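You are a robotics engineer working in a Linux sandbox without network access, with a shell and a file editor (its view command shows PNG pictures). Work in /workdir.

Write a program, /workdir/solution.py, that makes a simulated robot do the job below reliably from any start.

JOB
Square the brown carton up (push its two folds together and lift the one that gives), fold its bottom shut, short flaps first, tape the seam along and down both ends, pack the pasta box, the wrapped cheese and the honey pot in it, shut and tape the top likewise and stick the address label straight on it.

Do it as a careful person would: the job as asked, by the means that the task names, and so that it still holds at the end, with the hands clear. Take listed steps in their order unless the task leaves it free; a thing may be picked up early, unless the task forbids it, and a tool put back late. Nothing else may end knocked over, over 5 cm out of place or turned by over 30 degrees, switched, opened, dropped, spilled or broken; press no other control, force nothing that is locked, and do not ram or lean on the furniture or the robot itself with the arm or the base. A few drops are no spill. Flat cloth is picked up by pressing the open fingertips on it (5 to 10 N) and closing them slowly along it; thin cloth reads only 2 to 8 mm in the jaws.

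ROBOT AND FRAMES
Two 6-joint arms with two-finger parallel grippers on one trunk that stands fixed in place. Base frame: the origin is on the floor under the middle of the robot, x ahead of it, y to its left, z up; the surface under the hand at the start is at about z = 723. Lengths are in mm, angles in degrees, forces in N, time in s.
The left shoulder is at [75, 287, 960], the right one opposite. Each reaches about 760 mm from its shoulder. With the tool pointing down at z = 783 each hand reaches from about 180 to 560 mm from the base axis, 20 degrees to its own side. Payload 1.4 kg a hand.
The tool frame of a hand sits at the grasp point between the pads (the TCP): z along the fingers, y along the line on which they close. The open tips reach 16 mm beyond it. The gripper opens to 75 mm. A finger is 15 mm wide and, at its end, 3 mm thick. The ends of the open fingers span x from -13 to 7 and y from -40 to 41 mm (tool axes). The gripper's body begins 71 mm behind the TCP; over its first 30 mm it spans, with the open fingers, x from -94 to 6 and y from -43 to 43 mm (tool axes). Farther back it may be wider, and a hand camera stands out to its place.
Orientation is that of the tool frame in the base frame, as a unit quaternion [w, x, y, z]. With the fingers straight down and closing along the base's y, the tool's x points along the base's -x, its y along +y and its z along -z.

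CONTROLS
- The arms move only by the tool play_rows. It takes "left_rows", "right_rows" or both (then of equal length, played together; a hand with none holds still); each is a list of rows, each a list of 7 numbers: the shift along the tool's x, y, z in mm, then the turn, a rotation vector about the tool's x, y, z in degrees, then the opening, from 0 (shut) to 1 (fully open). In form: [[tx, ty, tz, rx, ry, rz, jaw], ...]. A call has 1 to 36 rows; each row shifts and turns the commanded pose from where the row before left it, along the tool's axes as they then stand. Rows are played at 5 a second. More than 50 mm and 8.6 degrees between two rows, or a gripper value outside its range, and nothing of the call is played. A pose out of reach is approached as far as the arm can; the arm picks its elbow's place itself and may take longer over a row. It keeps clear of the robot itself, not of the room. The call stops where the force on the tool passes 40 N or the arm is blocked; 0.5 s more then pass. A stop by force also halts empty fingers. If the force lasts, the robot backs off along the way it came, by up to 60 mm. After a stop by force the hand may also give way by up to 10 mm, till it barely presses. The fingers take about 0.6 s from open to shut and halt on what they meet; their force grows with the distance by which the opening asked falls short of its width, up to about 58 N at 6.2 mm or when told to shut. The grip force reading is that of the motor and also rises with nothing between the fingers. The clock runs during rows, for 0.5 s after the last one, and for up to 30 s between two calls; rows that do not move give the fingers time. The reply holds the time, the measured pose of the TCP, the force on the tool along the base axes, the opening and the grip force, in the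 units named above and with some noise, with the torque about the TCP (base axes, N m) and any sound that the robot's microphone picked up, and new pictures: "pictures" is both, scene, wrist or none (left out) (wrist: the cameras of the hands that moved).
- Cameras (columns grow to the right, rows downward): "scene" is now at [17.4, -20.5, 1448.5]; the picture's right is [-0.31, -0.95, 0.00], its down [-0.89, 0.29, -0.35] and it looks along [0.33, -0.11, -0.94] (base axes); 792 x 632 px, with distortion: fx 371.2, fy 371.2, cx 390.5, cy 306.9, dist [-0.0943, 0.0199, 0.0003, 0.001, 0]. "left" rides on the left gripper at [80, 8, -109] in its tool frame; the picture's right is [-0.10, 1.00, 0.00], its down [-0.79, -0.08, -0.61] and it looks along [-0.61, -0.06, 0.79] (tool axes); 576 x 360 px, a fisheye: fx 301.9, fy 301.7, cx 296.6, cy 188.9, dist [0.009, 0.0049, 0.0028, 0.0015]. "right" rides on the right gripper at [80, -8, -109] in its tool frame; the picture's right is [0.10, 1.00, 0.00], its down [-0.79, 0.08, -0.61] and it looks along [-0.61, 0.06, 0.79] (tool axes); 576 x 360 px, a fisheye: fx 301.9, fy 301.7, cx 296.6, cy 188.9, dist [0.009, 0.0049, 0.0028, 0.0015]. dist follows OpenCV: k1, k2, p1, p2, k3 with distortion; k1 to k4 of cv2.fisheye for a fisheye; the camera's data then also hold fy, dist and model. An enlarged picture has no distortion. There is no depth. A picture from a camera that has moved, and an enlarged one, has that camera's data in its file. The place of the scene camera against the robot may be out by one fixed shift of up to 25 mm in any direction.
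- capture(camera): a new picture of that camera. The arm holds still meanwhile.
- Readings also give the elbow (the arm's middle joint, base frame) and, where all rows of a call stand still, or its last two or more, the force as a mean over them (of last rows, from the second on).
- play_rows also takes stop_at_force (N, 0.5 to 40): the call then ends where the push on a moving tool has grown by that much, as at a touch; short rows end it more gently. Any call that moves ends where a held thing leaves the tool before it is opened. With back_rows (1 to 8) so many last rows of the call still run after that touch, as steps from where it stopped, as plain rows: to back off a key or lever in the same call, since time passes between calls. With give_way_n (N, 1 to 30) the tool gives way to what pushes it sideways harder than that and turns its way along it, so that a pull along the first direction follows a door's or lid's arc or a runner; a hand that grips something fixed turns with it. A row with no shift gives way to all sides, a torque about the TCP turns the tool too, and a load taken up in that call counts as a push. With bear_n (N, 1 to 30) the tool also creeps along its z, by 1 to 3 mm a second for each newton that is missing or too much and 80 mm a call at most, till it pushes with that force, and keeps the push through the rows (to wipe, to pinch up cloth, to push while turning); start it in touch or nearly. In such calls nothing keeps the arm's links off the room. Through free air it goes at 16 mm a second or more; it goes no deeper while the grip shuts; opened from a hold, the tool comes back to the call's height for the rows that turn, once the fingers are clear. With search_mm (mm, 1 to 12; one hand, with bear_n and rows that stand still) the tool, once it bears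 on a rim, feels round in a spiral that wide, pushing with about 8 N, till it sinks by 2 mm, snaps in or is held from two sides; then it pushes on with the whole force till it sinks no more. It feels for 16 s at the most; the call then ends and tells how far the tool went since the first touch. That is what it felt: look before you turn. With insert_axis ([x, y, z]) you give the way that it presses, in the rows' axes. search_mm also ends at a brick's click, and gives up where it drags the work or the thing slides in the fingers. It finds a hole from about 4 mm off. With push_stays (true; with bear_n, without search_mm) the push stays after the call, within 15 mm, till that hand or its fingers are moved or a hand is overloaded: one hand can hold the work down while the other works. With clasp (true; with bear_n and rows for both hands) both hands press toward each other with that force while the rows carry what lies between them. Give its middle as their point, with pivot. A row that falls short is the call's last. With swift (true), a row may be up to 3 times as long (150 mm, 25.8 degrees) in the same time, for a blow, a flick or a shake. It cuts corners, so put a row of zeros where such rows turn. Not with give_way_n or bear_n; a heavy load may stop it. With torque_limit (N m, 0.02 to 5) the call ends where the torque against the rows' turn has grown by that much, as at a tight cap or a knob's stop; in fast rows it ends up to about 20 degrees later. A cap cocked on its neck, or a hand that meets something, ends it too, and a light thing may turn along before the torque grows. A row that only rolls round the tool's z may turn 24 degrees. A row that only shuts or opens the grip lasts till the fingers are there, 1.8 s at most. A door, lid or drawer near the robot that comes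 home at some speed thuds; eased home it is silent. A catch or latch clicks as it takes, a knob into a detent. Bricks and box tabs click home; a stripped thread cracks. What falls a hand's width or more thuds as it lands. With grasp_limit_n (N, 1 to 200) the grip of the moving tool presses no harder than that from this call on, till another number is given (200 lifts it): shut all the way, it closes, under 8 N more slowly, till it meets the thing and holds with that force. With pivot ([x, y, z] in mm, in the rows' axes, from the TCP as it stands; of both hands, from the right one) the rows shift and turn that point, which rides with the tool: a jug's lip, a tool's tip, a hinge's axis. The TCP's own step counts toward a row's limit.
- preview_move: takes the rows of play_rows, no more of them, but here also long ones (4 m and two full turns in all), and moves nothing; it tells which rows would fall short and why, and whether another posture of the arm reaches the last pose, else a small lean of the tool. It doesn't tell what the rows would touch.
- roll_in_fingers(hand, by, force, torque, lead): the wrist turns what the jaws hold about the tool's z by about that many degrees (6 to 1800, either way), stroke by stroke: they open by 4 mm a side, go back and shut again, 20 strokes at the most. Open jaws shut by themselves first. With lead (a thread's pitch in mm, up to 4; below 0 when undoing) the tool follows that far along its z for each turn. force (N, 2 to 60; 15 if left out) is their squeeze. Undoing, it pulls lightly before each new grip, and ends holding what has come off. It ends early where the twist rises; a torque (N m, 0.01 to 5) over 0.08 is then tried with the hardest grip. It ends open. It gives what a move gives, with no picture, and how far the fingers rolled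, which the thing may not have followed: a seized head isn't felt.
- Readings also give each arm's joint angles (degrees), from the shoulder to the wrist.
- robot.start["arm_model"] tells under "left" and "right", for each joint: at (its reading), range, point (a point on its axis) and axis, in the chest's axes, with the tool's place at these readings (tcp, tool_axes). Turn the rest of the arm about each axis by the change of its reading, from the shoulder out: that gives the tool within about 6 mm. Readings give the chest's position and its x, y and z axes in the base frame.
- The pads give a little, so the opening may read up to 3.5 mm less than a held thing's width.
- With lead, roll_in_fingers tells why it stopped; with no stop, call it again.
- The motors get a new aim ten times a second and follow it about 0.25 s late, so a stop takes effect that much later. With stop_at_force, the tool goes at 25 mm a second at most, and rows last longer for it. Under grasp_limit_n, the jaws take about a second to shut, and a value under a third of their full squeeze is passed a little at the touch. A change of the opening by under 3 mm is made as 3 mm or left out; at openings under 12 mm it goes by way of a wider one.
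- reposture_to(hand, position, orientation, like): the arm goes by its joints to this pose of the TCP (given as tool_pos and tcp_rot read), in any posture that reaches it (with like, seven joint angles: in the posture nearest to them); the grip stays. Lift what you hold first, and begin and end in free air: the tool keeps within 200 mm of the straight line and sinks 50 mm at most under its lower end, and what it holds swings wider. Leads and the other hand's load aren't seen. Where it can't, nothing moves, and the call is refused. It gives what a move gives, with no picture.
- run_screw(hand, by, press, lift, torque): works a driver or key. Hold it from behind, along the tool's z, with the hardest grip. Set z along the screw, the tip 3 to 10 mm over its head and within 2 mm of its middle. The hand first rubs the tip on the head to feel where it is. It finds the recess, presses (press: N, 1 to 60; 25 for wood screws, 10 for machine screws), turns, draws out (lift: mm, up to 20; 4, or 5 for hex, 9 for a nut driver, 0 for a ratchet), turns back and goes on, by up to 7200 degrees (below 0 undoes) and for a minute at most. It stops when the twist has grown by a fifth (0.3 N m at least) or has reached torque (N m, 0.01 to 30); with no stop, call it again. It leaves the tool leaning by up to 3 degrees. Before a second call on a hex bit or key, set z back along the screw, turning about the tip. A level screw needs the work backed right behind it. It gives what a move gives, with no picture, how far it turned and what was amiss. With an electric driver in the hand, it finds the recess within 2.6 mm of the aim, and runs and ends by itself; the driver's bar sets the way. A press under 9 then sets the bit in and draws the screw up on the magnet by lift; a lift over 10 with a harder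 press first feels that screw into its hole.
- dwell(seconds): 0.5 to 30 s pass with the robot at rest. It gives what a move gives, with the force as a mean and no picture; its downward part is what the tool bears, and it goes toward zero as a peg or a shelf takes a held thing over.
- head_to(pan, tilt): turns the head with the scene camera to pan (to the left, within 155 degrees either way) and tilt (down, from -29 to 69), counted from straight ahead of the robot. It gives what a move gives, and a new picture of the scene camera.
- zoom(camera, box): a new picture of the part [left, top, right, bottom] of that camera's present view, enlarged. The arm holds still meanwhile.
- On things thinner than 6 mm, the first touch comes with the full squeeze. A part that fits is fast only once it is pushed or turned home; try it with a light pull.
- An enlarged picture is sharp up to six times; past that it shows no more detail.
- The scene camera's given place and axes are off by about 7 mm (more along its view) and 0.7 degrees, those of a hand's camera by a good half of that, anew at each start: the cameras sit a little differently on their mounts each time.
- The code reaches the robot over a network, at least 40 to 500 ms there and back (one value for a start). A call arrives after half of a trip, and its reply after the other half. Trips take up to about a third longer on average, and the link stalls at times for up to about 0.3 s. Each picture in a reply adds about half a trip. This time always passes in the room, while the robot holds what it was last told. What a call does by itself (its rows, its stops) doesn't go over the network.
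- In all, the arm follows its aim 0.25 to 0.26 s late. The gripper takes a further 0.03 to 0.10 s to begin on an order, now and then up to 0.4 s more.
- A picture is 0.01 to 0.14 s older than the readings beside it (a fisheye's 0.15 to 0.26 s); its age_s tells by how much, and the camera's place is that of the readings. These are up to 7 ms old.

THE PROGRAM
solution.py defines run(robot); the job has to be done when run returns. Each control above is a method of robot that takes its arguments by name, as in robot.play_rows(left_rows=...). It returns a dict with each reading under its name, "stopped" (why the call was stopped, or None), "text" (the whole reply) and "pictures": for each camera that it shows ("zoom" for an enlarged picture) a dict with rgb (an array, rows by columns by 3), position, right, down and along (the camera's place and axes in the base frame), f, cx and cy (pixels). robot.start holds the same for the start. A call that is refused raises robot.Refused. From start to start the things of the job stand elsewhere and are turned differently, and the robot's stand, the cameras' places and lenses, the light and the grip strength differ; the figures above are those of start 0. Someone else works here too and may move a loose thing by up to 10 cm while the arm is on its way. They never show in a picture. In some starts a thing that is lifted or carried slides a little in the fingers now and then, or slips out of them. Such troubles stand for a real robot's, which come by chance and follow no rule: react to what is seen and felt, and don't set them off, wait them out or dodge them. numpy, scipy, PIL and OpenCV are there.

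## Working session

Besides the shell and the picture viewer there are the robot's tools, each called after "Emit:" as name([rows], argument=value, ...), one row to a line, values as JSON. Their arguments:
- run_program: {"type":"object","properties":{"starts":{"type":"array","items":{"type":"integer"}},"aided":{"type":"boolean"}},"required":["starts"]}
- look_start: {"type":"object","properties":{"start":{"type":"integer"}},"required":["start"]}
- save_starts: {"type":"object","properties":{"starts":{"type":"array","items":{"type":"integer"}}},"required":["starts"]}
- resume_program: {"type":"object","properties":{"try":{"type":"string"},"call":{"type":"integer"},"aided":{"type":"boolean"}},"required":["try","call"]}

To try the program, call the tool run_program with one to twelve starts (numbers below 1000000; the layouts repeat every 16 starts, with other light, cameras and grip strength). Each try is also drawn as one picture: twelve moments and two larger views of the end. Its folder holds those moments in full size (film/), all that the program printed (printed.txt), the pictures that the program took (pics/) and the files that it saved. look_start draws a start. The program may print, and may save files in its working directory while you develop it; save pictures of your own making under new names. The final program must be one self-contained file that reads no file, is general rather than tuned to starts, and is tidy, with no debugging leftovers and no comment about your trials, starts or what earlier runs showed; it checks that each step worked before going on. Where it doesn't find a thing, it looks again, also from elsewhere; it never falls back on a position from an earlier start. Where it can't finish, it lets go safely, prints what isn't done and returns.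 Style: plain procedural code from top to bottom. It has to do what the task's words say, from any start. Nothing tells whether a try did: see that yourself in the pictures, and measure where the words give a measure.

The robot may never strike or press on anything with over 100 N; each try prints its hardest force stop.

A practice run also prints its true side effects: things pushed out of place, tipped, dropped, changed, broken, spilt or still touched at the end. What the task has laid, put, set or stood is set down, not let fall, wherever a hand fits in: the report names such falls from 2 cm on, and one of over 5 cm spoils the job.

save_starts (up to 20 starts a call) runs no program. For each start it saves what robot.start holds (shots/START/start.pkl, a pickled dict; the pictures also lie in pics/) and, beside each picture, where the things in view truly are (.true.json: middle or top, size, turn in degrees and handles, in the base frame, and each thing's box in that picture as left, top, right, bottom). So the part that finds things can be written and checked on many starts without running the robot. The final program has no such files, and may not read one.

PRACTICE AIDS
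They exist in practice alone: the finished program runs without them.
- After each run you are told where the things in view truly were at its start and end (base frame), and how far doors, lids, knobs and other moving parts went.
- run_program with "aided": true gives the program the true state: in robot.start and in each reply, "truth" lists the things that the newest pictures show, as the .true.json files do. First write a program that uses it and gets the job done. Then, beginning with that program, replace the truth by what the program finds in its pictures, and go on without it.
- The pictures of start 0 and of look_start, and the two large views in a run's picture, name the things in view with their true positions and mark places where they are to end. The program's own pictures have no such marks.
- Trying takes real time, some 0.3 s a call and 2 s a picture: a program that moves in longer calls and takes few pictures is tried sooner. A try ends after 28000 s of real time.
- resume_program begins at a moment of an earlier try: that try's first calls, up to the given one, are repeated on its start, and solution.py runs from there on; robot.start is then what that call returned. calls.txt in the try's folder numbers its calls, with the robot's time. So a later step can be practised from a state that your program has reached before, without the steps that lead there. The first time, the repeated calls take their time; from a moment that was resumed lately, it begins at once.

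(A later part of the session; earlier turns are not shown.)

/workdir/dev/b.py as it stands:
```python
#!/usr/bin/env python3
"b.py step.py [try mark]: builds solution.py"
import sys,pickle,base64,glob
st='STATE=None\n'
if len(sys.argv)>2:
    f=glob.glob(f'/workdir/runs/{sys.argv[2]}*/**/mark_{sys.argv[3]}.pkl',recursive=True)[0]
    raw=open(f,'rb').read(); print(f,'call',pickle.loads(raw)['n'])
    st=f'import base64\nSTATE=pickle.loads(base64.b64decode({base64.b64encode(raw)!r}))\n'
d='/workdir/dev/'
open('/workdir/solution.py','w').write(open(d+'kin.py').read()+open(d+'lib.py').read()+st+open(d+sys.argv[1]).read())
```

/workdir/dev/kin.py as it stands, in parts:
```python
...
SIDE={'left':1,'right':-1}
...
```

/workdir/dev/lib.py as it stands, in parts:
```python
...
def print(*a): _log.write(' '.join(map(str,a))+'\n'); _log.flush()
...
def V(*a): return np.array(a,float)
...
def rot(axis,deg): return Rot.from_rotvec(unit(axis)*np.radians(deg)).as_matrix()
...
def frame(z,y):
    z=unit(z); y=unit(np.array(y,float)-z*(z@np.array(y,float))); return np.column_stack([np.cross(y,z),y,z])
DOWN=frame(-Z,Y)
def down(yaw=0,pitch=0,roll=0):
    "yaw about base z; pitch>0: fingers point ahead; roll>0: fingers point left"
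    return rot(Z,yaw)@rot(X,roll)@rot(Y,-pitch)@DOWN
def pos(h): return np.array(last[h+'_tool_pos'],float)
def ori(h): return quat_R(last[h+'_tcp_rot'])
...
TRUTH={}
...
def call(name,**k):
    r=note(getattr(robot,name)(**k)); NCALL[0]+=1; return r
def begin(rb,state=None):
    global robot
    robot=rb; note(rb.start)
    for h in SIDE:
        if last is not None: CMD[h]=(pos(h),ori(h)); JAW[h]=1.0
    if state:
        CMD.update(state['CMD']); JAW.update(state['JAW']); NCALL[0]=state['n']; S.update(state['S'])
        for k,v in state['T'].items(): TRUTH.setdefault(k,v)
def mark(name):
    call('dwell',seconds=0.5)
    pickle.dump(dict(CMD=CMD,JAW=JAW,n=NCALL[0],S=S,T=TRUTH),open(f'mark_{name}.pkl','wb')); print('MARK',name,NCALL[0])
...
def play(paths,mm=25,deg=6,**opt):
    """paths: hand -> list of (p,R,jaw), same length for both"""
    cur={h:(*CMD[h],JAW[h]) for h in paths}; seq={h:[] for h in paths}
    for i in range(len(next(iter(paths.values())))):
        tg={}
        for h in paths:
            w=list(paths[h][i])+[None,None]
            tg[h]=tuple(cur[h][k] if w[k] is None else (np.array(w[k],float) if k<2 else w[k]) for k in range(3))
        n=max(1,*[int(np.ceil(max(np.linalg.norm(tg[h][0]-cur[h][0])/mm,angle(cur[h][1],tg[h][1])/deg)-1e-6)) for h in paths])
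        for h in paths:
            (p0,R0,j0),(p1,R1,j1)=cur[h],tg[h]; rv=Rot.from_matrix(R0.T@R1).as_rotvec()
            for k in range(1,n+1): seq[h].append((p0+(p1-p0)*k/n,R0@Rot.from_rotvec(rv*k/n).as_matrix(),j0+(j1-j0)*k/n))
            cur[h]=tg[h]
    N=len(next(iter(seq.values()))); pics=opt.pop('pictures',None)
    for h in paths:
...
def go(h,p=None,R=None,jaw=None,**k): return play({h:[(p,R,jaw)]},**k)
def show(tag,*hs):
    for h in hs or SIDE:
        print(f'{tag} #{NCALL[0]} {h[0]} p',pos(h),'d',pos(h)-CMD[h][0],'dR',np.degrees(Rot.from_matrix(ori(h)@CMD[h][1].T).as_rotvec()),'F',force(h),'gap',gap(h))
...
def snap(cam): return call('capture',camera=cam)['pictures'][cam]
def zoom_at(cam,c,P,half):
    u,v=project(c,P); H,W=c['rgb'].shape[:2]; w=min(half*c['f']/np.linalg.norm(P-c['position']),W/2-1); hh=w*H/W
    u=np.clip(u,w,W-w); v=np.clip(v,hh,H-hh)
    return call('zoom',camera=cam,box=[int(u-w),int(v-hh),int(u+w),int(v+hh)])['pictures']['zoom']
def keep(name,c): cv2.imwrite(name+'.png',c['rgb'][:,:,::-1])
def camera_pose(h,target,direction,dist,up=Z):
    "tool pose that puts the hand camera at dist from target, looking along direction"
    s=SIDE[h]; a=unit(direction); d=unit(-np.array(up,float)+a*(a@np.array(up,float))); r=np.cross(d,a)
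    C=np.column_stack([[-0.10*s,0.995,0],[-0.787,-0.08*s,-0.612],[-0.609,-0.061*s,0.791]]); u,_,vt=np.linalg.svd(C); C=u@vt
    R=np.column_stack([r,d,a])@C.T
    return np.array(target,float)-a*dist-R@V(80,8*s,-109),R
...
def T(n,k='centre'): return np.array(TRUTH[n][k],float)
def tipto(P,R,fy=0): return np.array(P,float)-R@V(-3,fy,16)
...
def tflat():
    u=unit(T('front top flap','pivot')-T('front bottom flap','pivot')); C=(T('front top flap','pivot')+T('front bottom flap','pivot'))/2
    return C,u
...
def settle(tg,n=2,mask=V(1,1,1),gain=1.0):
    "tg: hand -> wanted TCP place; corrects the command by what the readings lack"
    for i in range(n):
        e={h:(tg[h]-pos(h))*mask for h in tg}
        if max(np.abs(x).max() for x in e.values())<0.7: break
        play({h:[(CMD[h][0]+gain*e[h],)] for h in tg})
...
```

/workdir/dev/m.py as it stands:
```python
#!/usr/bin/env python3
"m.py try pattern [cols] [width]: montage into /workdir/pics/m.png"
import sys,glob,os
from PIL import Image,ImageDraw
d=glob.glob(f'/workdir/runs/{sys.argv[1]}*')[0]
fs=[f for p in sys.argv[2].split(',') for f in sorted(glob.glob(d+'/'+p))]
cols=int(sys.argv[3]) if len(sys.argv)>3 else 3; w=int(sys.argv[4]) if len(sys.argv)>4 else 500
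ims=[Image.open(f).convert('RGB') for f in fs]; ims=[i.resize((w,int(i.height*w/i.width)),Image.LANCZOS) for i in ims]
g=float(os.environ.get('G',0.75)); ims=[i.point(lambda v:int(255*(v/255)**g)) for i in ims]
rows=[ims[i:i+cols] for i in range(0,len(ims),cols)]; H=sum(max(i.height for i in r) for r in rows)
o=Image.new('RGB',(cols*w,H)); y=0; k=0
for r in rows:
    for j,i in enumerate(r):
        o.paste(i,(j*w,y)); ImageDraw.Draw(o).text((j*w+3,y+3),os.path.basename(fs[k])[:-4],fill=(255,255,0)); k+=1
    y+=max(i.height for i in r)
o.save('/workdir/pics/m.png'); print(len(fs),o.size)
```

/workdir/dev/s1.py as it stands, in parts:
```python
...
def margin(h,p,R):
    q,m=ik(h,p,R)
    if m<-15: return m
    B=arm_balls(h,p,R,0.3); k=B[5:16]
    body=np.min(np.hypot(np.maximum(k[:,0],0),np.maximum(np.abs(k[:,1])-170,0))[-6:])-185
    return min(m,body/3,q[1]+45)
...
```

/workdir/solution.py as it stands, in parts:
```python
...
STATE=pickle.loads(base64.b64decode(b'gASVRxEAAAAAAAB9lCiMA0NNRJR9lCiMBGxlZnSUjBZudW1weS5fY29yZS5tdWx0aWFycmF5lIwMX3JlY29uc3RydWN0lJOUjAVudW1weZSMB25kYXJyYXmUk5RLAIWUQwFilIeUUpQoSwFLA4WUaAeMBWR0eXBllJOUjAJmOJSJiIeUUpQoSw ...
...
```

```bash
cd /workdir/dev; cat > gunlib.py <<'E'
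ROLLER=V(234.5,-34,0)
def take_gun(al=40,at=35):
    H=T('red tape gun','handles')[0]; G=rot(Z,TRUTH['red tape gun']['yaw'])
    Rg=rot(Y,-al)@DOWN; g=V(at,0,-3); p=H+G@g; R=G@Rg
    play({'right':[(p+Z*120,R,0.7),(p+Z*40,R,0.7)]}); go('right',p,mm=12); settle({'right':p})
    go('right',jaw=0); play({'right':[(),()]}); show('grip','right')
    S['gun']=(G.T@(pos('right')-H)-ROLLER,G.T@ori('right')); S['gunhome']=(pos('right'),ori('right'))
    go('right',p+Z*220,mm=15); show('up','right'); print(TRUTH['red tape gun'])
def gunpose(P,yaw,psi):
    t=rot(Z,yaw)@X; c,s=np.cos(np.radians(psi)),np.sin(np.radians(psi)); xg=-(c*Z+s*t); yg=-(c*t-s*Z); G=np.column_stack([xg,yg,np.cross(xg,yg)])
    return (np.array(P,float)+G@S['gun'][0],G@S['gun'][1],0)
def roller():
    G=ori('right')@S['gun'][1].T
    return pos('right')-G@S['gun'][0]
E
cat > t11.py <<'E'
exec(open('/workdir/dev/gunlib.py').read()) if False else None
def run(rb):
    begin(rb,STATE)
    call('head_to',pan=-5,tilt=60)
    go('left',V(330,330,950))
    take_gun()
    yaw=190; t=rot(Z,yaw)@X; P=V(550,-70,736+12)
    play({'right':[gunpose(P+Z*150,yaw,50),gunpose(P+Z*25,yaw,35)]}); show('a','right'); print(roller(),TRUTH['red tape gun'])
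    play({'left':[(V(450,170,850),down(0,0,-20),0),(V(450,170,755),)]},mm=15); go('left',V(450,170,738),mm=5); show('l','left')
    def pics(n):
        c=snap('scene'); keep(f'a{n}',zoom_at('scene',c,roller(),70)); c=snap('right'); keep(f'b{n}',c)
    pics(0); mark('above')
    go('right',*gunpose(P-Z*12,yaw,35),mm=4); show('press','right'); print(roller()); pics(1)
    for i in range(1,6):
        go('right',*gunpose(P-Z*12+t*30*i,yaw,35),mm=6); show('run','right'); print(roller(),tflat()[0])
        if i in(2,5): pics(1+i)
    mark('run')
E
cat gunlib.py t11.py | grep -v '^exec' > t11b.py; python3 b.py t11b.py
```

```text
(no output)
```

Emit:
run_program(starts=[10], aided=true)

```text
start 10: the program crashed; ended at 11 s after 7 calls; force stops 0; side effects: parcel gun is still touched; picture: runs/021_start10/film.png
truly, at the start (base frame, mm): pasta box middle [517.0, 396.0, 750.0], turned 133.0 degrees; brown carton inside top [407.0, 114.0, 806.0], turned -91.0 degrees; wrapped cheese middle [321.0, 364.0, 740.0], turned 144.0 degrees; honey pot middle [398.0, -456.0, 751.0], turned 46.0 degrees; address label middle [665.0, 279.0, 795.0], turned -112.0 degrees; brown carton back bottom flap middle [356.0, -45.0, 734.0], turned to 0.0 degrees (shut 90.0, open 0.0); brown carton front bottom flap middle [360.0, 115.0, 725.0], turned to 0.0 degrees (shut 90.0, open 0.0); brown carton back wall middle [448.0, -47.0, 734.0], turned to 178.0 degrees (shut 90.0, open 0.0); brown carton left bottom flap middle [365.0, 155.0, 731.0], turned to 0.0 degrees (shut 90.0, open 0.0); brown carton left wall middle [452.0, 153.0, 731.0], turned to 2.0 degrees (shut 90.0, open 0.0); brown carton back top flap middle [539.0, -50.0, 734.0], turned to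 0.0 degrees (shut 90.0, open 0.0); brown carton front top flap middle [543.0, 110.0, 725.0], turned to 0.0 degrees (shut 90.0, open 0.0); brown carton left top flap middle [540.0, 150.0, 731.0], turned to 0.0 degrees (shut 90.0, open 0.0); red tape gun middle [443.0, -330.0, 749.0], turned 4.0 degrees
truly, at the end (base frame, mm): pasta box middle [517.0, 396.0, 750.0], turned 133.0 degrees; brown carton inside top [407.0, 114.0, 806.0], turned -91.0 degrees; wrapped cheese middle [321.0, 364.0, 740.0], turned 144.0 degrees; honey pot middle [398.0, -456.0, 751.0], turned 46.0 degrees; address label middle [665.0, 279.0, 795.0], turned -112.0 degrees; red tape gun middle [443.0, -328.0, 749.0], turned 5.0 degrees; brown carton right bottom flap middle [359.0, -85.0, 728.0], turned to -0.0 degrees (shut 90.0, open 0.0); brown carton right wall middle [447.0, -88.0, 728.0], turned to 2.0 degrees (shut 90.0, open 0.0); brown carton left bottom flap middle [365.0, 155.0, 731.0], turned to 0.0 degrees (shut 90.0, open 0.0); brown carton right top flap middle [534.0, -90.0, 728.0], turned to -0.0 degrees (shut 90.0, open 0.0); brown carton back bottom flap middle [356.0, -45.0, 734.0], turned to 0.0 degrees (shut 90.0, open 0.0); brown carton left wall middle [452.0, 153.0, 731.0], turned to 2.0 degrees (shut 90.0, open 0.0); brown carton back wall middle [448.0, -47.0, 734.0], turned to 178.0 degrees (shut 90.0, open 0.0); brown carton front bottom flap middle [360.0, 115.0, 725.0], turned to 0.0 degrees (shut 90.0, open 0.0); brown carton back top flap middle [539.0, -50.0, 734.0], turned to 0.0 degrees (shut 90.0, open 0.0); brown carton left top flap middle [540.0, 150.0, 731.0], turned to 0.0 degrees (shut 90.0, open 0.0)
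truly, parts that move: brown carton back bottom flap turns from 90 (shut) to 0 (open) degrees: 0 at the start, 0 to 0 on the way, 0 at the end; brown carton front bottom flap turns from 90 (shut) to 0 (open) degrees: 0 at the start, 0 to 0 on the way, 0 at the end; brown carton back wall turns from 90 (shut) to 0 (open) degrees: 178 at the start, 178 to 178 on the way, 178 at the end; brown carton left bottom flap turns from 90 (shut) to 0 (open) degrees: 0 at the start, 0 to 0 on the way, 0 at the end; brown carton left wall turns from 90 (shut) to 0 (open) degrees: 2 at the start, 2 to 2 on the way, 2 at the end; brown carton back top flap turns from 90 (shut) to 0 (open) degrees: 0 at the start, 0 to 0 on the way, 0 at the end; brown carton front top flap turns from 90 (shut) to 0 (open) degrees: 0 at the start, 0 to 0 on the way, 0 at the end; brown carton left top flap turns from 90 (shut) to 0 (open) degrees: 0 at the start, 0 to 0 on the way, 0 at the end
Traceback (most recent call last):
  File "solution.py", line 176, in run
    take_gun()
    ~~~~~~~~^^
  File "solution.py", line 163, in take_gun
    go('right',jaw=0); play({'right':[(),()]}); show('grip','right')
                       ~~~~^^^^^^^^^^^^^^^^^^^
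  File "solution.py", line 84, in play
    tg[h]=tuple(cur[h][k] if w[k] is None else (np.array(w[k],float) if k<2 else w[k]) for k in range(3))
          ~~~~~^^^^^^^^^^^^^^^^^^^^^^^^^^^^^^^^^^^^^^^^^^^^^^^^^^^^^^^^^^^^^^^^^^^^^^^^^^^^^^^^^^^^^^^^^^
  File "solution.py", line 84, in <genexpr>
    tg[h]=tuple(cur[h][k] if w[k] is None else (np.array(w[k],float) if k<2 else w[k]) for k in range(3))
                             ~^^^
IndexError: list index out of range
```

```bash
cd /workdir; cat runs/021*/log.txt; python3 dev/m.py 021 'a?.png,b?.png' 4 450
```

```text
Traceback (most recent call last):
AttributeError: '_idat' object has no attribute 'fileno'

During handling of the above exception, another exception occurred:

Traceback (most recent call last):
  File "/workdir/dev/m.py", line 16, in <module>
    o.save('/workdir/pics/m.png'); print(len(fs),o.size)
    ~~~~~~^^^^^^^^^^^^^^^^^^^^^^^
ValueError: cannot write empty image
```

```bash
cd /workdir/dev; sed -i 's/w=list(paths\[h\]\[i\])+\[None,None\]/w=list(paths[h][i])+[None,None,None]/' lib.py; sed -i "s/open(d+sys.argv\[1\]).read())/''.join(open(d+f+'.py').read() for f in sys.argv[1].replace('.py','').split(',')))/" b.py; sed -i '/^exec/d' t11.py; rm t11b.py; cat >> lib.py <<'E'
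def away(): call('head_to',pan=150,tilt=0)
E
sed -i "s/mark('run')/mark('run'); away()/" t11.py; python3 b.py gunlib,t11
```

```text
(no output)
```

Emit:
run_program(starts=[10], aided=true)

```text
start 10: the program ran to its end; ended at 43 s after 33 calls; force stops 0; side effects: parcel left is still touched; parcel gun is still touched; picture: runs/022_start10/film.png
truly, at the start (base frame, mm): pasta box middle [517.0, 396.0, 750.0], turned 133.0 degrees; brown carton inside top [407.0, 114.0, 806.0], turned -91.0 degrees; wrapped cheese middle [321.0, 364.0, 740.0], turned 144.0 degrees; honey pot middle [398.0, -456.0, 751.0], turned 46.0 degrees; address label middle [665.0, 279.0, 795.0], turned -112.0 degrees; brown carton back bottom flap middle [356.0, -45.0, 734.0], turned to 0.0 degrees (shut 90.0, open 0.0); brown carton front bottom flap middle [360.0, 115.0, 725.0], turned to 0.0 degrees (shut 90.0, open 0.0); brown carton back wall middle [448.0, -47.0, 734.0], turned to 178.0 degrees (shut 90.0, open 0.0); brown carton left bottom flap middle [365.0, 155.0, 731.0], turned to 0.0 degrees (shut 90.0, open 0.0); brown carton left wall middle [452.0, 153.0, 731.0], turned to 2.0 degrees (shut 90.0, open 0.0); brown carton back top flap middle [539.0, -50.0, 734.0], turned to 0.0 degrees (shut 90.0, open 0.0); brown carton front top flap middle [543.0, 110.0, 725.0], turned to 0.0 degrees (shut 90.0, open 0.0); brown carton left top flap middle [540.0, 150.0, 731.0], turned to 0.0 degrees (shut 90.0, open 0.0); red tape gun middle [443.0, -330.0, 749.0], turned 4.0 degrees
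truly, at the end (base frame, mm): pasta box middle [517.0, 396.0, 750.0], turned 133.0 degrees; brown carton inside top [407.0, 113.0, 806.0], turned -91.0 degrees; wrapped cheese middle [321.0, 364.0, 740.0], turned 144.0 degrees; honey pot middle [398.0, -456.0, 751.0], turned 46.0 degrees; address label middle [665.0, 279.0, 795.0], turned -112.0 degrees; brown carton left wall middle [452.0, 152.0, 731.0], turned to 2.0 degrees (shut 90.0, open 0.0); brown carton left bottom flap middle [365.0, 154.0, 731.0], turned to 0.0 degrees (shut 90.0, open 0.0); red tape gun middle [368.0, -105.0, 890.0], turned 14.0 degrees; brown carton left top flap middle [540.0, 150.0, 731.0], turned to 0.0 degrees (shut 90.0, open 0.0); brown carton front bottom flap middle [360.0, 114.0, 725.0], turned to 0.0 degrees (shut 90.0, open 0.0); brown carton back bottom flap middle [356.0, -45.0, 734.0], turned to 0.0 degrees (shut 90.0, open 0.0); brown carton back wall middle [448.0, -48.0, 734.0], turned to 178.0 degrees (shut 90.0, open 0.0); brown carton back top flap middle [539.0, -50.0, 734.0], turned to 0.5 degrees (shut 90.0, open 0.0); label feeder middle [689.0, 269.0, 757.0], turned -112.0 degrees
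truly, parts that move: brown carton back bottom flap turns from 90 (shut) to 0 (open) degrees: 0 at the start, 0 to 0 on the way, 0 at the end; brown carton front bottom flap turns from 90 (shut) to 0 (open) degrees: 0 at the start, 0 to 0 on the way, 0 at the end; brown carton back wall turns from 90 (shut) to 0 (open) degrees: 178 at the start, 178 to 178 on the way, 178 at the end; brown carton left bottom flap turns from 90 (shut) to 0 (open) degrees: 0 at the start, 0 to 0 on the way, 0 at the end; brown carton left wall turns from 90 (shut) to 0 (open) degrees: 2 at the start, 2 to 2 on the way, 2 at the end; brown carton back top flap turns from 90 (shut) to 0 (open) degrees: 0 at the start, 0 to 0.5 on the way, 0.5 at the end; brown carton front top flap turns from 90 (shut) to 0 (open) degrees: 0 at the start, 0 to 0 on the way, 0 at the end; brown carton left top flap turns from 90 (shut) to 0 (open) degrees: 0 at the start, 0 to 0 on the way, 0 at the end
```

```bash
cd /workdir; cat runs/022*/log.txt; python3 dev/m.py 022 'a?.png,b?.png' 4 450
```

```text
grip #8 r p [ 384.3 -353.5  743.7] d [-0.5 -1.7  0.3] dR [-0.5  0.2 -0.6] F [0.3 0.1 2. ] gap 22.0
up #9 r p [ 378.1 -351.5  957.2] d [-7.8  0.1 -8.8] dR [-0.3  2.3 -0.4] F [ 1.1 -1.8 -8. ] gap 21.8
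{'name': 'red tape gun', 'centre': [435.0, -327.0, 958.0], 'size': [307.0, 125.0, 58.0], 'yaw': 5.0, 'tilt': 3, 'foot_top_z': [920.0, 995.0], 'handles': [[343.0, -353.0, 962.0]]}
a #10 r p [459.6 -84.7 945.4] d [ -1.8  -4.5 -10.9] dR [-2.2  1.7 -1.5] F [-7.8  0.  -3.8] gap 21.8
[542.9 -84.  759.3] {'name': 'red tape gun', 'centre': [507.0, -94.0, 902.0], 'size': [307.0, 125.0, 58.0], 'yaw': 7.0, 'tilt': 88, 'foot_top_z': [737.0, 1067.0], 'handles': [[445.0, -103.0, 974.0]]}
l #12 l p [447.4 171.3 746.1] d [-2.6  1.3  8.1] dR [ 0.1  0.6 -0.3] F [-6.5  4.5 14.5] gap 0.0
MARK above 16
press #17 r p [462.4 -78.6 928.8] d [1.  1.6 9.5] dR [ 1.2 -2.4  0.8] F [-0.2 -0.8  6. ] gap 21.8
[558.3 -63.1 749.6]
run #21 r p [436.1 -83.1 926.6] d [4.3 2.4 7.3] dR [ 1.3 -4.1  1.4] F [6.6 0.6 0.6] gap 21.8
[537.3 -66.6 750.4] [451.5 112.5 725. ]
run #22 r p [406.5 -88.2 926.1] d [4.2 2.5 6.8] dR [ 1.2 -4.4  1.4] F [5.7 0.  0.5] gap 21.8
[508.5 -71.8 750.4] [451.5 112.5 725. ]
run #26 r p [377.4 -94.  925.3] d [4.7 1.9 6. ] dR [ 1.1 -4.6  1.4] F [4.5 1.  0.5] gap 21.8
[480.1 -78.  749.9] [451.5 112.5 725. ]
run #27 r p [348.2 -97.7 925.3] d [5.  3.4 6. ] dR [ 1.2 -4.7  1.5] F [ 3.4 -0.1  0.7] gap 21.8
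[451.2 -81.2 750.2] [451.5 112.5 725. ]
run #28 r p [ 316.1 -103.6  926. ] d [2.5 2.7 6.7] dR [ 1.  -4.2  1.4] F [4.2 1.  0. ] gap 21.8
[417.7 -87.9 749.9] [451.5 112.5 725. ]
MARK run 32
8 (1800, 640)
```

View /workdir/pics/m.png

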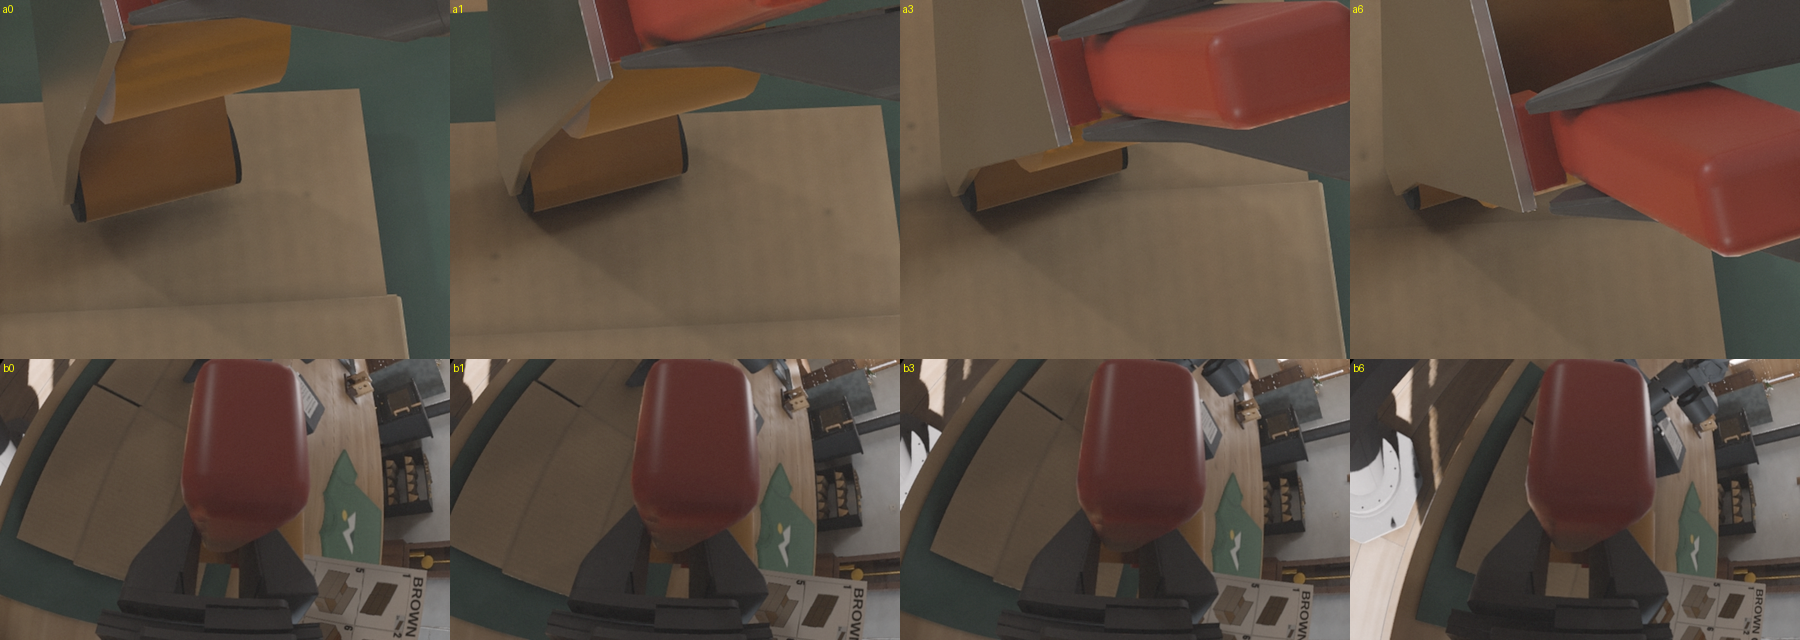

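View /workdir/runs/022_start10/film.png

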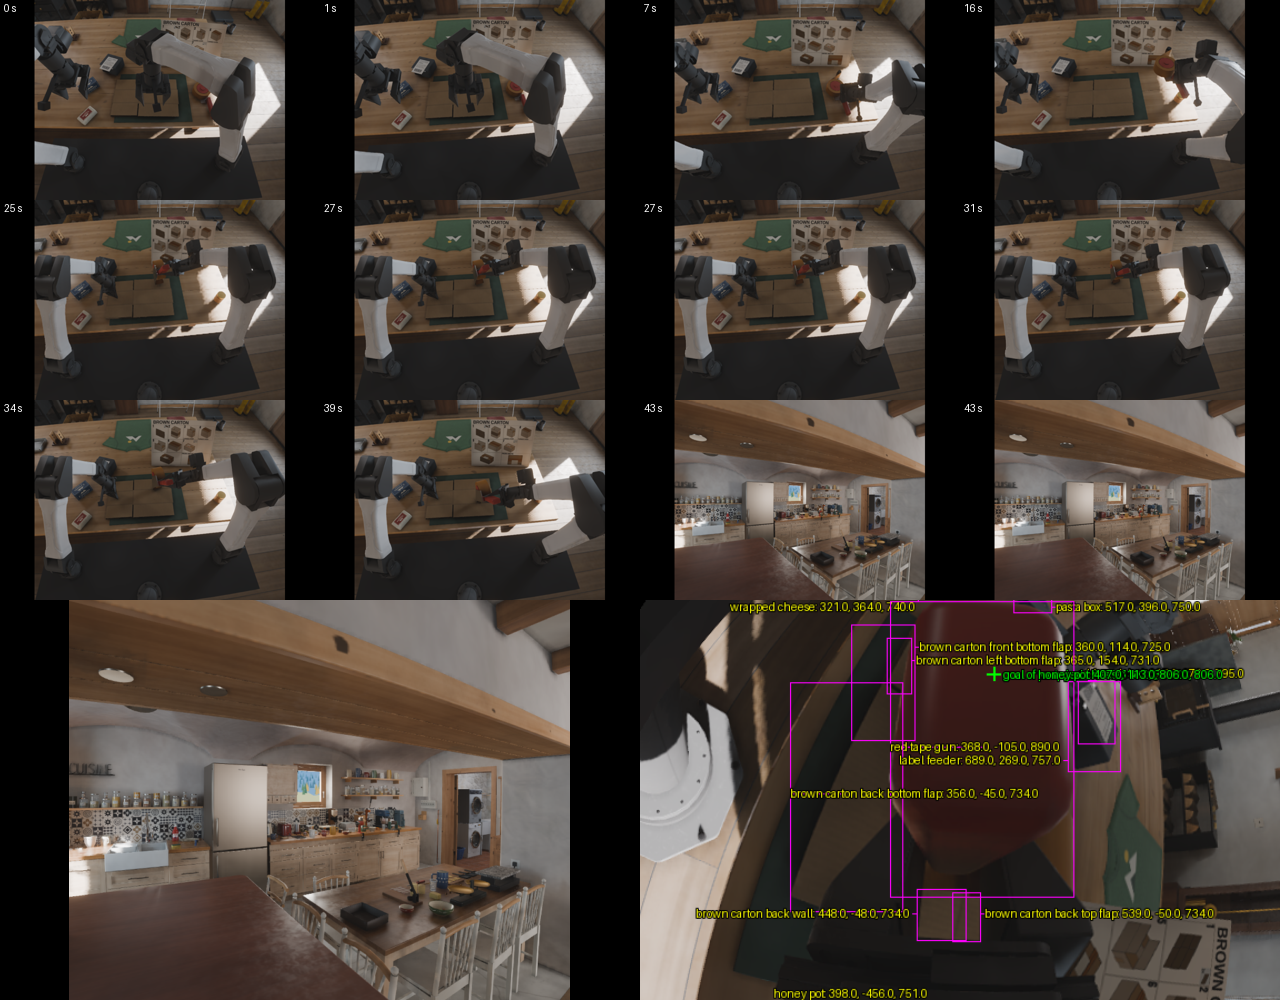

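```bash
cd /workdir/dev; cat > t12.py <<'E'
def run(rb):
    begin(rb,STATE)
    yaw=190; t=rot(Z,yaw)@X; P=V(550,-70,736+12)+t*150
    def pics(n):
        c=snap('scene'); keep(f'a{n}',zoom_at('scene',c,V(470,-70,740),150))
    pics(0)
    for k,psi in enumerate((20,5)):
        go('right',*gunpose(P-Z*10,yaw,psi),mm=8); show('tilt','right'); print(roller())
    pics(1)
    go('right',*gunpose(P+Z*40+t*40,yaw,30),mm=8); show('lift','right'); pics(2)
    go('left',CMD['left'][0]+Z*100)
    p,R=camera_pose('left',V(450,-80,760),V(0.1,-1,-0.5),260); go('left',p,R); go('left'); c=snap('left'); keep('a3',zoom_at('left',c,V(450,-80,770),130))
    mark('lift')
E
python3 b.py gunlib,t12 022 run
```

```text
/workdir/runs/022_start10/mark_run.pkl call 32
```

Emit:
resume_program(try="022_start10", call=32, aided=true)

```text
start 10: the program ran to its end; ended at 56 s after 15 calls; force stops 0; side effects: parcel gun is still touched; parcel left is still touched; picture: runs/023_start10/film.png
truly, at the start (base frame, mm): pasta box middle [517.0, 396.0, 750.0], turned 133.0 degrees; brown carton inside top [407.0, 114.0, 806.0], turned -91.0 degrees; wrapped cheese middle [321.0, 364.0, 740.0], turned 144.0 degrees; honey pot middle [398.0, -456.0, 751.0], turned 46.0 degrees; address label middle [665.0, 279.0, 795.0], turned -112.0 degrees; brown carton back bottom flap middle [356.0, -45.0, 734.0], turned to 0.0 degrees (shut 90.0, open 0.0); brown carton front bottom flap middle [360.0, 115.0, 725.0], turned to 0.0 degrees (shut 90.0, open 0.0); brown carton back wall middle [448.0, -47.0, 734.0], turned to 178.0 degrees (shut 90.0, open 0.0); brown carton left bottom flap middle [365.0, 155.0, 731.0], turned to 0.0 degrees (shut 90.0, open 0.0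); brown carton left wall middle [452.0, 153.0, 731.0], turned to 2.0 degrees (shut 90.0, open 0.0); brown carton back top flap middle [539.0, -50.0, 734.0], turned to 0.0 degrees (shut 90.0, open 0.0); brown carton front top flap middle [543.0, 110.0, 725.0], turned to 0.0 degrees (shut 90.0, open 0.0); brown carton left top flap middle [540.0, 150.0, 731.0], turned to 0.0 degrees (shut 90.0, open 0.0); red tape gun middle [443.0, -330.0, 749.0], turned 4.0 degrees
truly, at the end (base frame, mm): pasta box middle [517.0, 396.0, 750.0], turned 133.0 degrees; brown carton inside top [407.0, 113.0, 806.0], turned -91.0 degrees; wrapped cheese middle [321.0, 364.0, 740.0], turned 144.0 degrees; honey pot middle [398.0, -456.0, 751.0], turned 46.0 degrees; address label middle [665.0, 279.0, 795.0], turned -112.0 degrees; red tape gun middle [330.0, -119.0, 920.0], turned 7.0 degrees; brown carton left wall middle [452.0, 152.0, 731.0], turned to 2.0 degrees (shut 90.0, open 0.0); brown carton front bottom flap middle [360.0, 114.0, 725.0], turned to 0.0 degrees (shut 90.0, open 0.0); brown carton back wall middle [448.0, -48.0, 734.0], turned to 178.0 degrees (shut 90.0, open 0.0); brown carton left bottom flap middle [365.0, 154.0, 731.0], turned to 0.0 degrees (shut 90.0, open 0.0); brown carton front top flap middle [543.0, 110.0, 725.0], turned to 0.0 degrees (shut 90.0, open 0.0); brown carton back bottom flap middle [356.0, -46.0, 734.0], turned to 0.4 degrees (shut 90.0, open 0.0); brown carton left top flap middle [540.0, 150.0, 731.0], turned to 0.0 degrees (shut 90.0, open 0.0); brown carton back top flap middle [539.0, -50.0, 734.0], turned to 0.5 degrees (shut 90.0, open 0.0); label feeder middle [689.0, 269.0, 757.0], turned -112.0 degrees
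truly, parts that move: brown carton back bottom flap turns from 90 (shut) to 0 (open) degrees: 0 at the start, 0 to 0.4 on the way, 0.4 at the end; brown carton front bottom flap turns from 90 (shut) to 0 (open) degrees: 0 at the start, 0 to 0 on the way, 0 at the end; brown carton back wall turns from 90 (shut) to 0 (open) degrees: 178 at the start, 178 to 178 on the way, 178 at the end; brown carton left bottom flap turns from 90 (shut) to 0 (open) degrees: 0 at the start, 0 to 0 on the way, 0 at the end; brown carton left wall turns from 90 (shut) to 0 (open) degrees: 2 at the start, 2 to 2 on the way, 2 at the end; brown carton back top flap turns from 90 (shut) to 0 (open) degrees: 0 at the start, 0 to 0.5 on the way, 0.5 at the end; brown carton front top flap turns from 90 (shut) to 0 (open) degrees: 0 at the start, 0 to 0 on the way, 0 at the end; brown carton left top flap turns from 90 (shut) to 0 (open) degrees: 0 at the start, 0 to 0 on the way, 0 at the end
```

```bash
cd /workdir; cat runs/023*/log.txt; python3 dev/m.py 023 'a?.png' 2 600
```

```text
tilt #35 r p [366.6 -94.5 944.1] d [3.2 3.  6. ] dR [ 1.5 -3.2  0.8] F [-4.   0.4  2.8] gap 21.8
[416.7 -87.3 746.6]
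tilt #36 r p [417.1 -85.1 946.9] d [1.4 3.2 5.6] dR [ 1.8 -1.4 -0.2] F [-4.9  0.2  3.1] gap 21.8
[408.6 -86.4 743.2]
lift #39 r p [ 288.  -113.1  966.3] d [ -2.3  -2.7 -12.1] dR [-2.6  3.2 -1.7] F [ 5.8  0.  -4.2] gap 21.8
  !! reach left [440.6  49.7 821.1] [  12.3   81.3  100.4 -105.8    9.  -173. ] -55.0
  TEXT 43 left hand out of reach, approached as far as the arm can: row 17 (row 17: joint 5, 6 at its end (1 is at the shoulder); short by 4.0 mm and 3.0 degrees)
MARK lift 47
4 (1200, 1078)
```

View /workdir/pics/m.png

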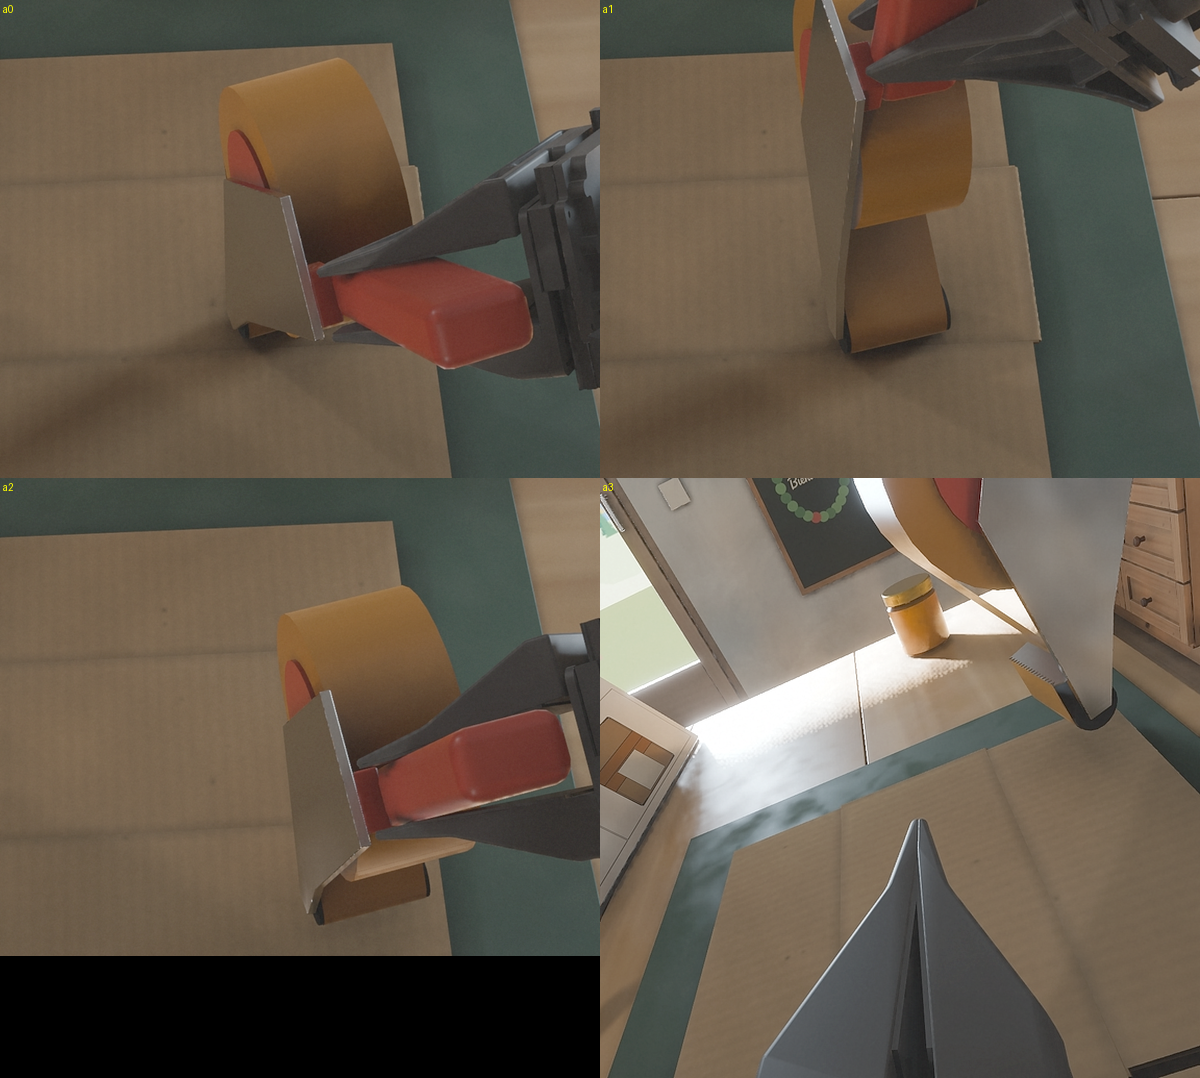

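```bash
cd /workdir/dev; cat > t12.py <<'E'
def run(rb):
    begin(rb,STATE)
    yaw=185; t=rot(Z,yaw)@X
    def pics(n):
        c=snap('scene'); keep(f'a{n}',zoom_at('scene',c,V(470,-70,740),150))
    for k,(psi,dz,y) in enumerate(((55,30,-100),(20,22,-40),(0,18,-110))):
        P=V(500,y,748)
        play({'right':[(CMD['right'][0]+Z*50,),gunpose(P+Z*40,yaw,psi)]})
        go('right',*gunpose(P-Z*dz,yaw,psi),mm=4); show('press','right'); print(roller()); call('dwell',seconds=1)
        go('right',*gunpose(P-Z*dz+t*100,yaw,psi),mm=4); show('run','right'); print(roller(),TRUTH['red tape gun'])
        go('right',*gunpose(P+Z*40+t*150,yaw,psi),mm=8); show('lift','right'); pics(k)
E
python3 b.py gunlib,t12 022 run
```

```text
/workdir/runs/022_start10/mark_run.pkl call 32
```

Emit:
resume_program(try="022_start10", call=32, aided=true)

```text
start 10: the program ran to its end; ended at 87 s after 21 calls; force stops 0; side effects: parcel left is still touched; parcel gun is still touched; picture: runs/024_start10/film.png
truly, at the start (base frame, mm): pasta box middle [517.0, 396.0, 750.0], turned 133.0 degrees; brown carton inside top [407.0, 114.0, 806.0], turned -91.0 degrees; wrapped cheese middle [321.0, 364.0, 740.0], turned 144.0 degrees; honey pot middle [398.0, -456.0, 751.0], turned 46.0 degrees; address label middle [665.0, 279.0, 795.0], turned -112.0 degrees; brown carton back bottom flap middle [356.0, -45.0, 734.0], turned to 0.0 degrees (shut 90.0, open 0.0); brown carton front bottom flap middle [360.0, 115.0, 725.0], turned to 0.0 degrees (shut 90.0, open 0.0); brown carton back wall middle [448.0, -47.0, 734.0], turned to 178.0 degrees (shut 90.0, open 0.0); brown carton left bottom flap middle [365.0, 155.0, 731.0], turned to 0.0 degrees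 (shut 90.0, open 0.0); brown carton left wall middle [452.0, 153.0, 731.0], turned to 2.0 degrees (shut 90.0, open 0.0); brown carton back top flap middle [539.0, -50.0, 734.0], turned to 0.0 degrees (shut 90.0, open 0.0); brown carton front top flap middle [543.0, 110.0, 725.0], turned to 0.0 degrees (shut 90.0, open 0.0); brown carton left top flap middle [540.0, 150.0, 731.0], turned to 0.0 degrees (shut 90.0, open 0.0); red tape gun middle [443.0, -330.0, 749.0], turned 4.0 degrees
truly, at the end (base frame, mm): brown carton middle [451.0, 111.0, 725.0], turned -91.0 degrees; pasta box middle [517.0, 396.0, 750.0], turned 133.0 degrees; brown carton inside top [407.0, 113.0, 806.0], turned -91.0 degrees; wrapped cheese middle [321.0, 364.0, 740.0], turned 144.0 degrees; honey pot middle [398.0, -456.0, 751.0], turned 46.0 degrees; address label middle [665.0, 279.0, 795.0], turned -112.0 degrees; brown carton left wall middle [452.0, 151.0, 731.0], turned to 2.0 degrees (shut 90.0, open 0.0); brown carton left bottom flap middle [365.0, 154.0, 731.0], turned to 0.0 degrees (shut 90.0, open 0.0); red tape gun middle [407.0, -133.0, 890.0], turned 167.0 degrees; brown carton left top flap middle [540.0, 149.0, 731.0], turned to 0.0 degrees (shut 90.0, open 0.0); brown carton front bottom flap middle [360.0, 114.0, 725.0], turned to 0.0 degrees (shut 90.0, open 0.0); brown carton front top flap middle [543.0, 109.0, 725.0], turned to 0.0 degrees (shut 90.0, open 0.0); brown carton back wall middle [447.0, -48.0, 734.0], turned to 178.0 degrees (shut 90.0, open 0.0); brown carton back bottom flap middle [356.0, -46.0, 734.0], turned to 0.5 degrees (shut 90.0, open 0.0); brown carton back top flap middle [539.0, -51.0, 734.0], turned to 0.4 degrees (shut 90.0, open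 0.0); label feeder middle [689.0, 269.0, 757.0], turned -112.0 degrees
truly, parts that move: brown carton back bottom flap turns from 90 (shut) to 0 (open) degrees: 0 at the start, 0 to 0.6 on the way, 0.5 at the end; brown carton front bottom flap turns from 90 (shut) to 0 (open) degrees: 0 at the start, 0 to 0 on the way, 0 at the end; brown carton back wall turns from 90 (shut) to 0 (open) degrees: 178 at the start, 178 to 178 on the way, 178 at the end; brown carton left bottom flap turns from 90 (shut) to 0 (open) degrees: 0 at the start, 0 to 0 on the way, 0 at the end; brown carton left wall turns from 90 (shut) to 0 (open) degrees: 2 at the start, 2 to 2 on the way, 2 at the end; brown carton back top flap turns from 90 (shut) to 0 (open) degrees: 0 at the start, 0 to 0.5 on the way, 0.4 at the end; brown carton front top flap turns from 90 (shut) to 0 (open) degrees: 0 at the start, 0 to 0 on the way, 0 at the end; brown carton left top flap turns from 90 (shut) to 0 (open) degrees: 0 at the start, 0 to 0 on the way, 0 at the end
```

```bash
cd /workdir; cat runs/024*/log.txt; python3 dev/m.py 024 'a?.png' 3 500
```

```text
press #34 r p [ 356.9 -104.5  873.2] d [ 3.2  3.  13.4] dR [ 0.3 -7.9  2.2] F [-1.9  0.2  8. ] gap 21.8
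[521.  -90.5 753. ]
  !! reach right [ 254.1 -116.2  859.8] [  8.8  29.9 178.  -84.2  42.9  92.5] -3.0
  TEXT 36 right hand out of reach, approached as far as the arm can: row 23 (row 23: joint 3 at its end (1 is at the shoulder); short by 4.0 mm and 0.0 degrees)
run #36 r p [ 270.3 -113.5  871. ] d [0. 0. 0.] dR [0. 0. 0.] F [ 1.3 -1.   6.5] gap 21.8
[ 435.1 -100.8  751.6] {'name': 'red tape gun', 'centre': [336.0, -117.0, 857.0], 'size': [307.0, 125.0, 58.0], 'yaw': 8.0, 'tilt': 88, 'foot_top_z': [731.0, 983.0], 'handles': [[246.0, -131.0, 884.0]]}
  !! reach right [ 220.8 -118.8  915.1] [  9.8 -26.8 182.9 -34.4  43.5  92.5] -7.9
  TEXT 37 right hand out of reach, approached as far as the arm can: row 1 (row 1: joint 3 at its end (1 is at the shoulder); short by 7.0 mm and 1.0 degrees)
lift #37 r p [ 270.3 -113.7  871.5] d [0. 0. 0.] dR [0. 0. 0.] F [-0.1  0.8 -3.1] gap 21.8
  !! reach right [ 270.3 -113.7  896.5] [  8.3  11.  175.5 -68.2  41.4  88.9] -0.5
press #41 r p [462.9 -34.1 939.7] d [ 1.8  4.  13.6] dR [12.8  3.6  4.7] F [-2.3 -2.8 21.9] gap 21.8
[487.6  11.2 742.5]
run #43 r p [369.9 -40.1 941. ] d [ 8.4  6.7 14.9] dR [10.3 -2.2  5.6] F [ 3.6 -1.8 12.7] gap 22.0
[414.7  -2.3 745.7] {'name': 'red tape gun', 'centre': [413.0, -37.0, 897.0], 'size': [307.0, 125.0, 58.0], 'yaw': 38.0, 'tilt': 102, 'foot_top_z': [729.0, 1065.0], 'handles': [[363.0, -66.0, 973.0]]}
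lift #44 r p [325.6 -57.6 958.6] d [ 13.9  -6.4 -29.5] dR [-1.5  9.5 -2.6] F [ 7.2 -1.  -5.1] gap 21.8
press #48 r p [ 522.4 -105.1  907.6] d [ -9.2  -3.2 -23.6] dR [ 7.  21.6 -6.5] F [ 8.6 -1.3  9.9] gap 22.0
[419.9 -82.3 732.8]
run #50 r p [ 429.5 -110.9  915. ] d [ -2.5  -0.3 -16.2] dR [ 6.4 18.  -5.7] F [ 6.3 -0.5  6. ] gap 22.0
[337.7 -91.1 734. ] {'name': 'red tape gun', 'centre': [432.0, -113.0, 862.0], 'size': [307.0, 125.0, 58.0], 'yaw': 149.0, 'tilt': 102, 'foot_top_z': [693.0, 1030.0], 'handles': [[449.0, -133.0, 953.0]]}
lift #51 r p [ 394.6 -122.3  947.1] d [ 12.4  -7.3 -42.1] dR [-1.8  8.3 -2.2] F [ 8.3 -1.9 -5.6] gap 22.0
3 (1500, 398)
```

View /workdir/pics/m.png

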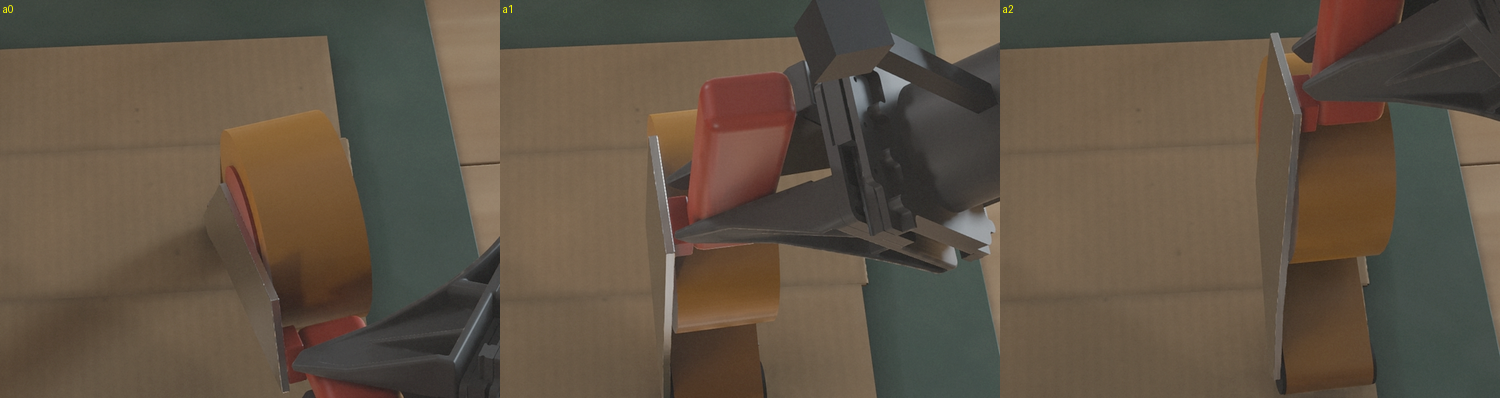

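```bash
cd /workdir/dev
cat > s3.py <<'E'
exec(open('s1.py').read().split('res=[]')[0])
def clasp(h,c,beta,d,camin,yaw=0):
    s=SIDE[h]; dd=rot(Y,d)@X; z=-s*Y*np.cos(np.radians(beta))+dd*np.sin(np.radians(beta))
    y=np.cross(Y,dd); R=frame(z,y)
    if (R[:,0]@(-s*Y)>0)!=camin: R=R@rot(Z,180)
    W=rot(Z,yaw); R=W@R
    return tipto(c+W@Y*s*124,R),R
for camin in (0,1):
  for beta in (25,35,45):
    for c in [V(420,0,880),V(420,-120,880),V(480,80,880)]:
      print(camin,beta,c[:2],[min(round(margin(h,*clasp(h,c,beta,d,camin))) for h in SIDE) for d in range(-20,170,15)])
print(list(range(-20,170,15)))
E
python3 s3.py
```

```text
0 25 [420.   0.] [-51, -35, -11, 18, 26, 26, 25, 24, 23, 18, -3, -24, -54]
0 25 [ 420. -120.] [-91, -55, -8, -22, -21, -17, -11, -5, 0, -14, -29, -46, -61]
0 25 [480.  80.] [-50, -23, 2, 14, 10, 9, 9, 11, 3, -20, -43, -51, -60]
0 35 [420.   0.] [-57, -41, -15, 15, 23, 33, 37, 35, 32, 14, -9, -38, -54]
0 35 [ 420. -120.] [-74, -46, -5, 8, 4, 4, 6, 8, 8, -10, -28, -53, -60]
0 35 [480.  80.] [-49, -28, 2, 23, 21, 20, 20, 21, 7, -20, -40, -50, -59]
0 45 [420.   0.] [-60, -45, -17, 13, 17, 27, 41, 45, 31, 9, -16, -43, -55]
0 45 [ 420. -120.] [-72, -51, -12, 12, 17, 16, 17, 18, 12, -8, -30, -51, -59]
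0 45 [480.  80.] [-52, -32, -2, 25, 27, 27, 27, 27, 9, -25, -39, -49, -59]
1 25 [420.   0.] [-36, -17, 5, 22, 22, 22, 23, 23, 23, 23, 7, -9, -23]
1 25 [ 420. -120.] [-78, -41, 3, 8, 10, 3, -2, -7, -11, -14, -16, -26, -35]
1 25 [480.  80.] [-37, -8, 11, 12, 15, 12, 9, 6, 5, -9, -24, -40, -58]
1 35 [420.   0.] [-43, -24, -1, 25, 27, 27, 27, 27, 27, 19, 2, -15, -31]
1 35 [ 420. -120.] [-61, -28, 0, 16, 11, 5, 1, -2, -4, -4, -16, -30, -42]
1 35 [480.  80.] [-37, -12, 9, 20, 16, 13, 11, 9, 9, -8, -29, -49, -58]
1 45 [420.   0.] [-50, -31, -7, 22, 25, 24, 24, 24, 24, 15, -4, -23, -42]
1 45 [ 420. -120.] [-59, -32, -2, 16, 10, 5, 2, 0, -1, -2, -18, -35, -59]
1 45 [480.  80.] [-40, -18, 6, 20, 16, 13, 11, 10, 10, -10, -39, -48, -58]
[-20, -5, 10, 25, 40, 55, 70, 85, 100, 115, 130, 145, 160]
```

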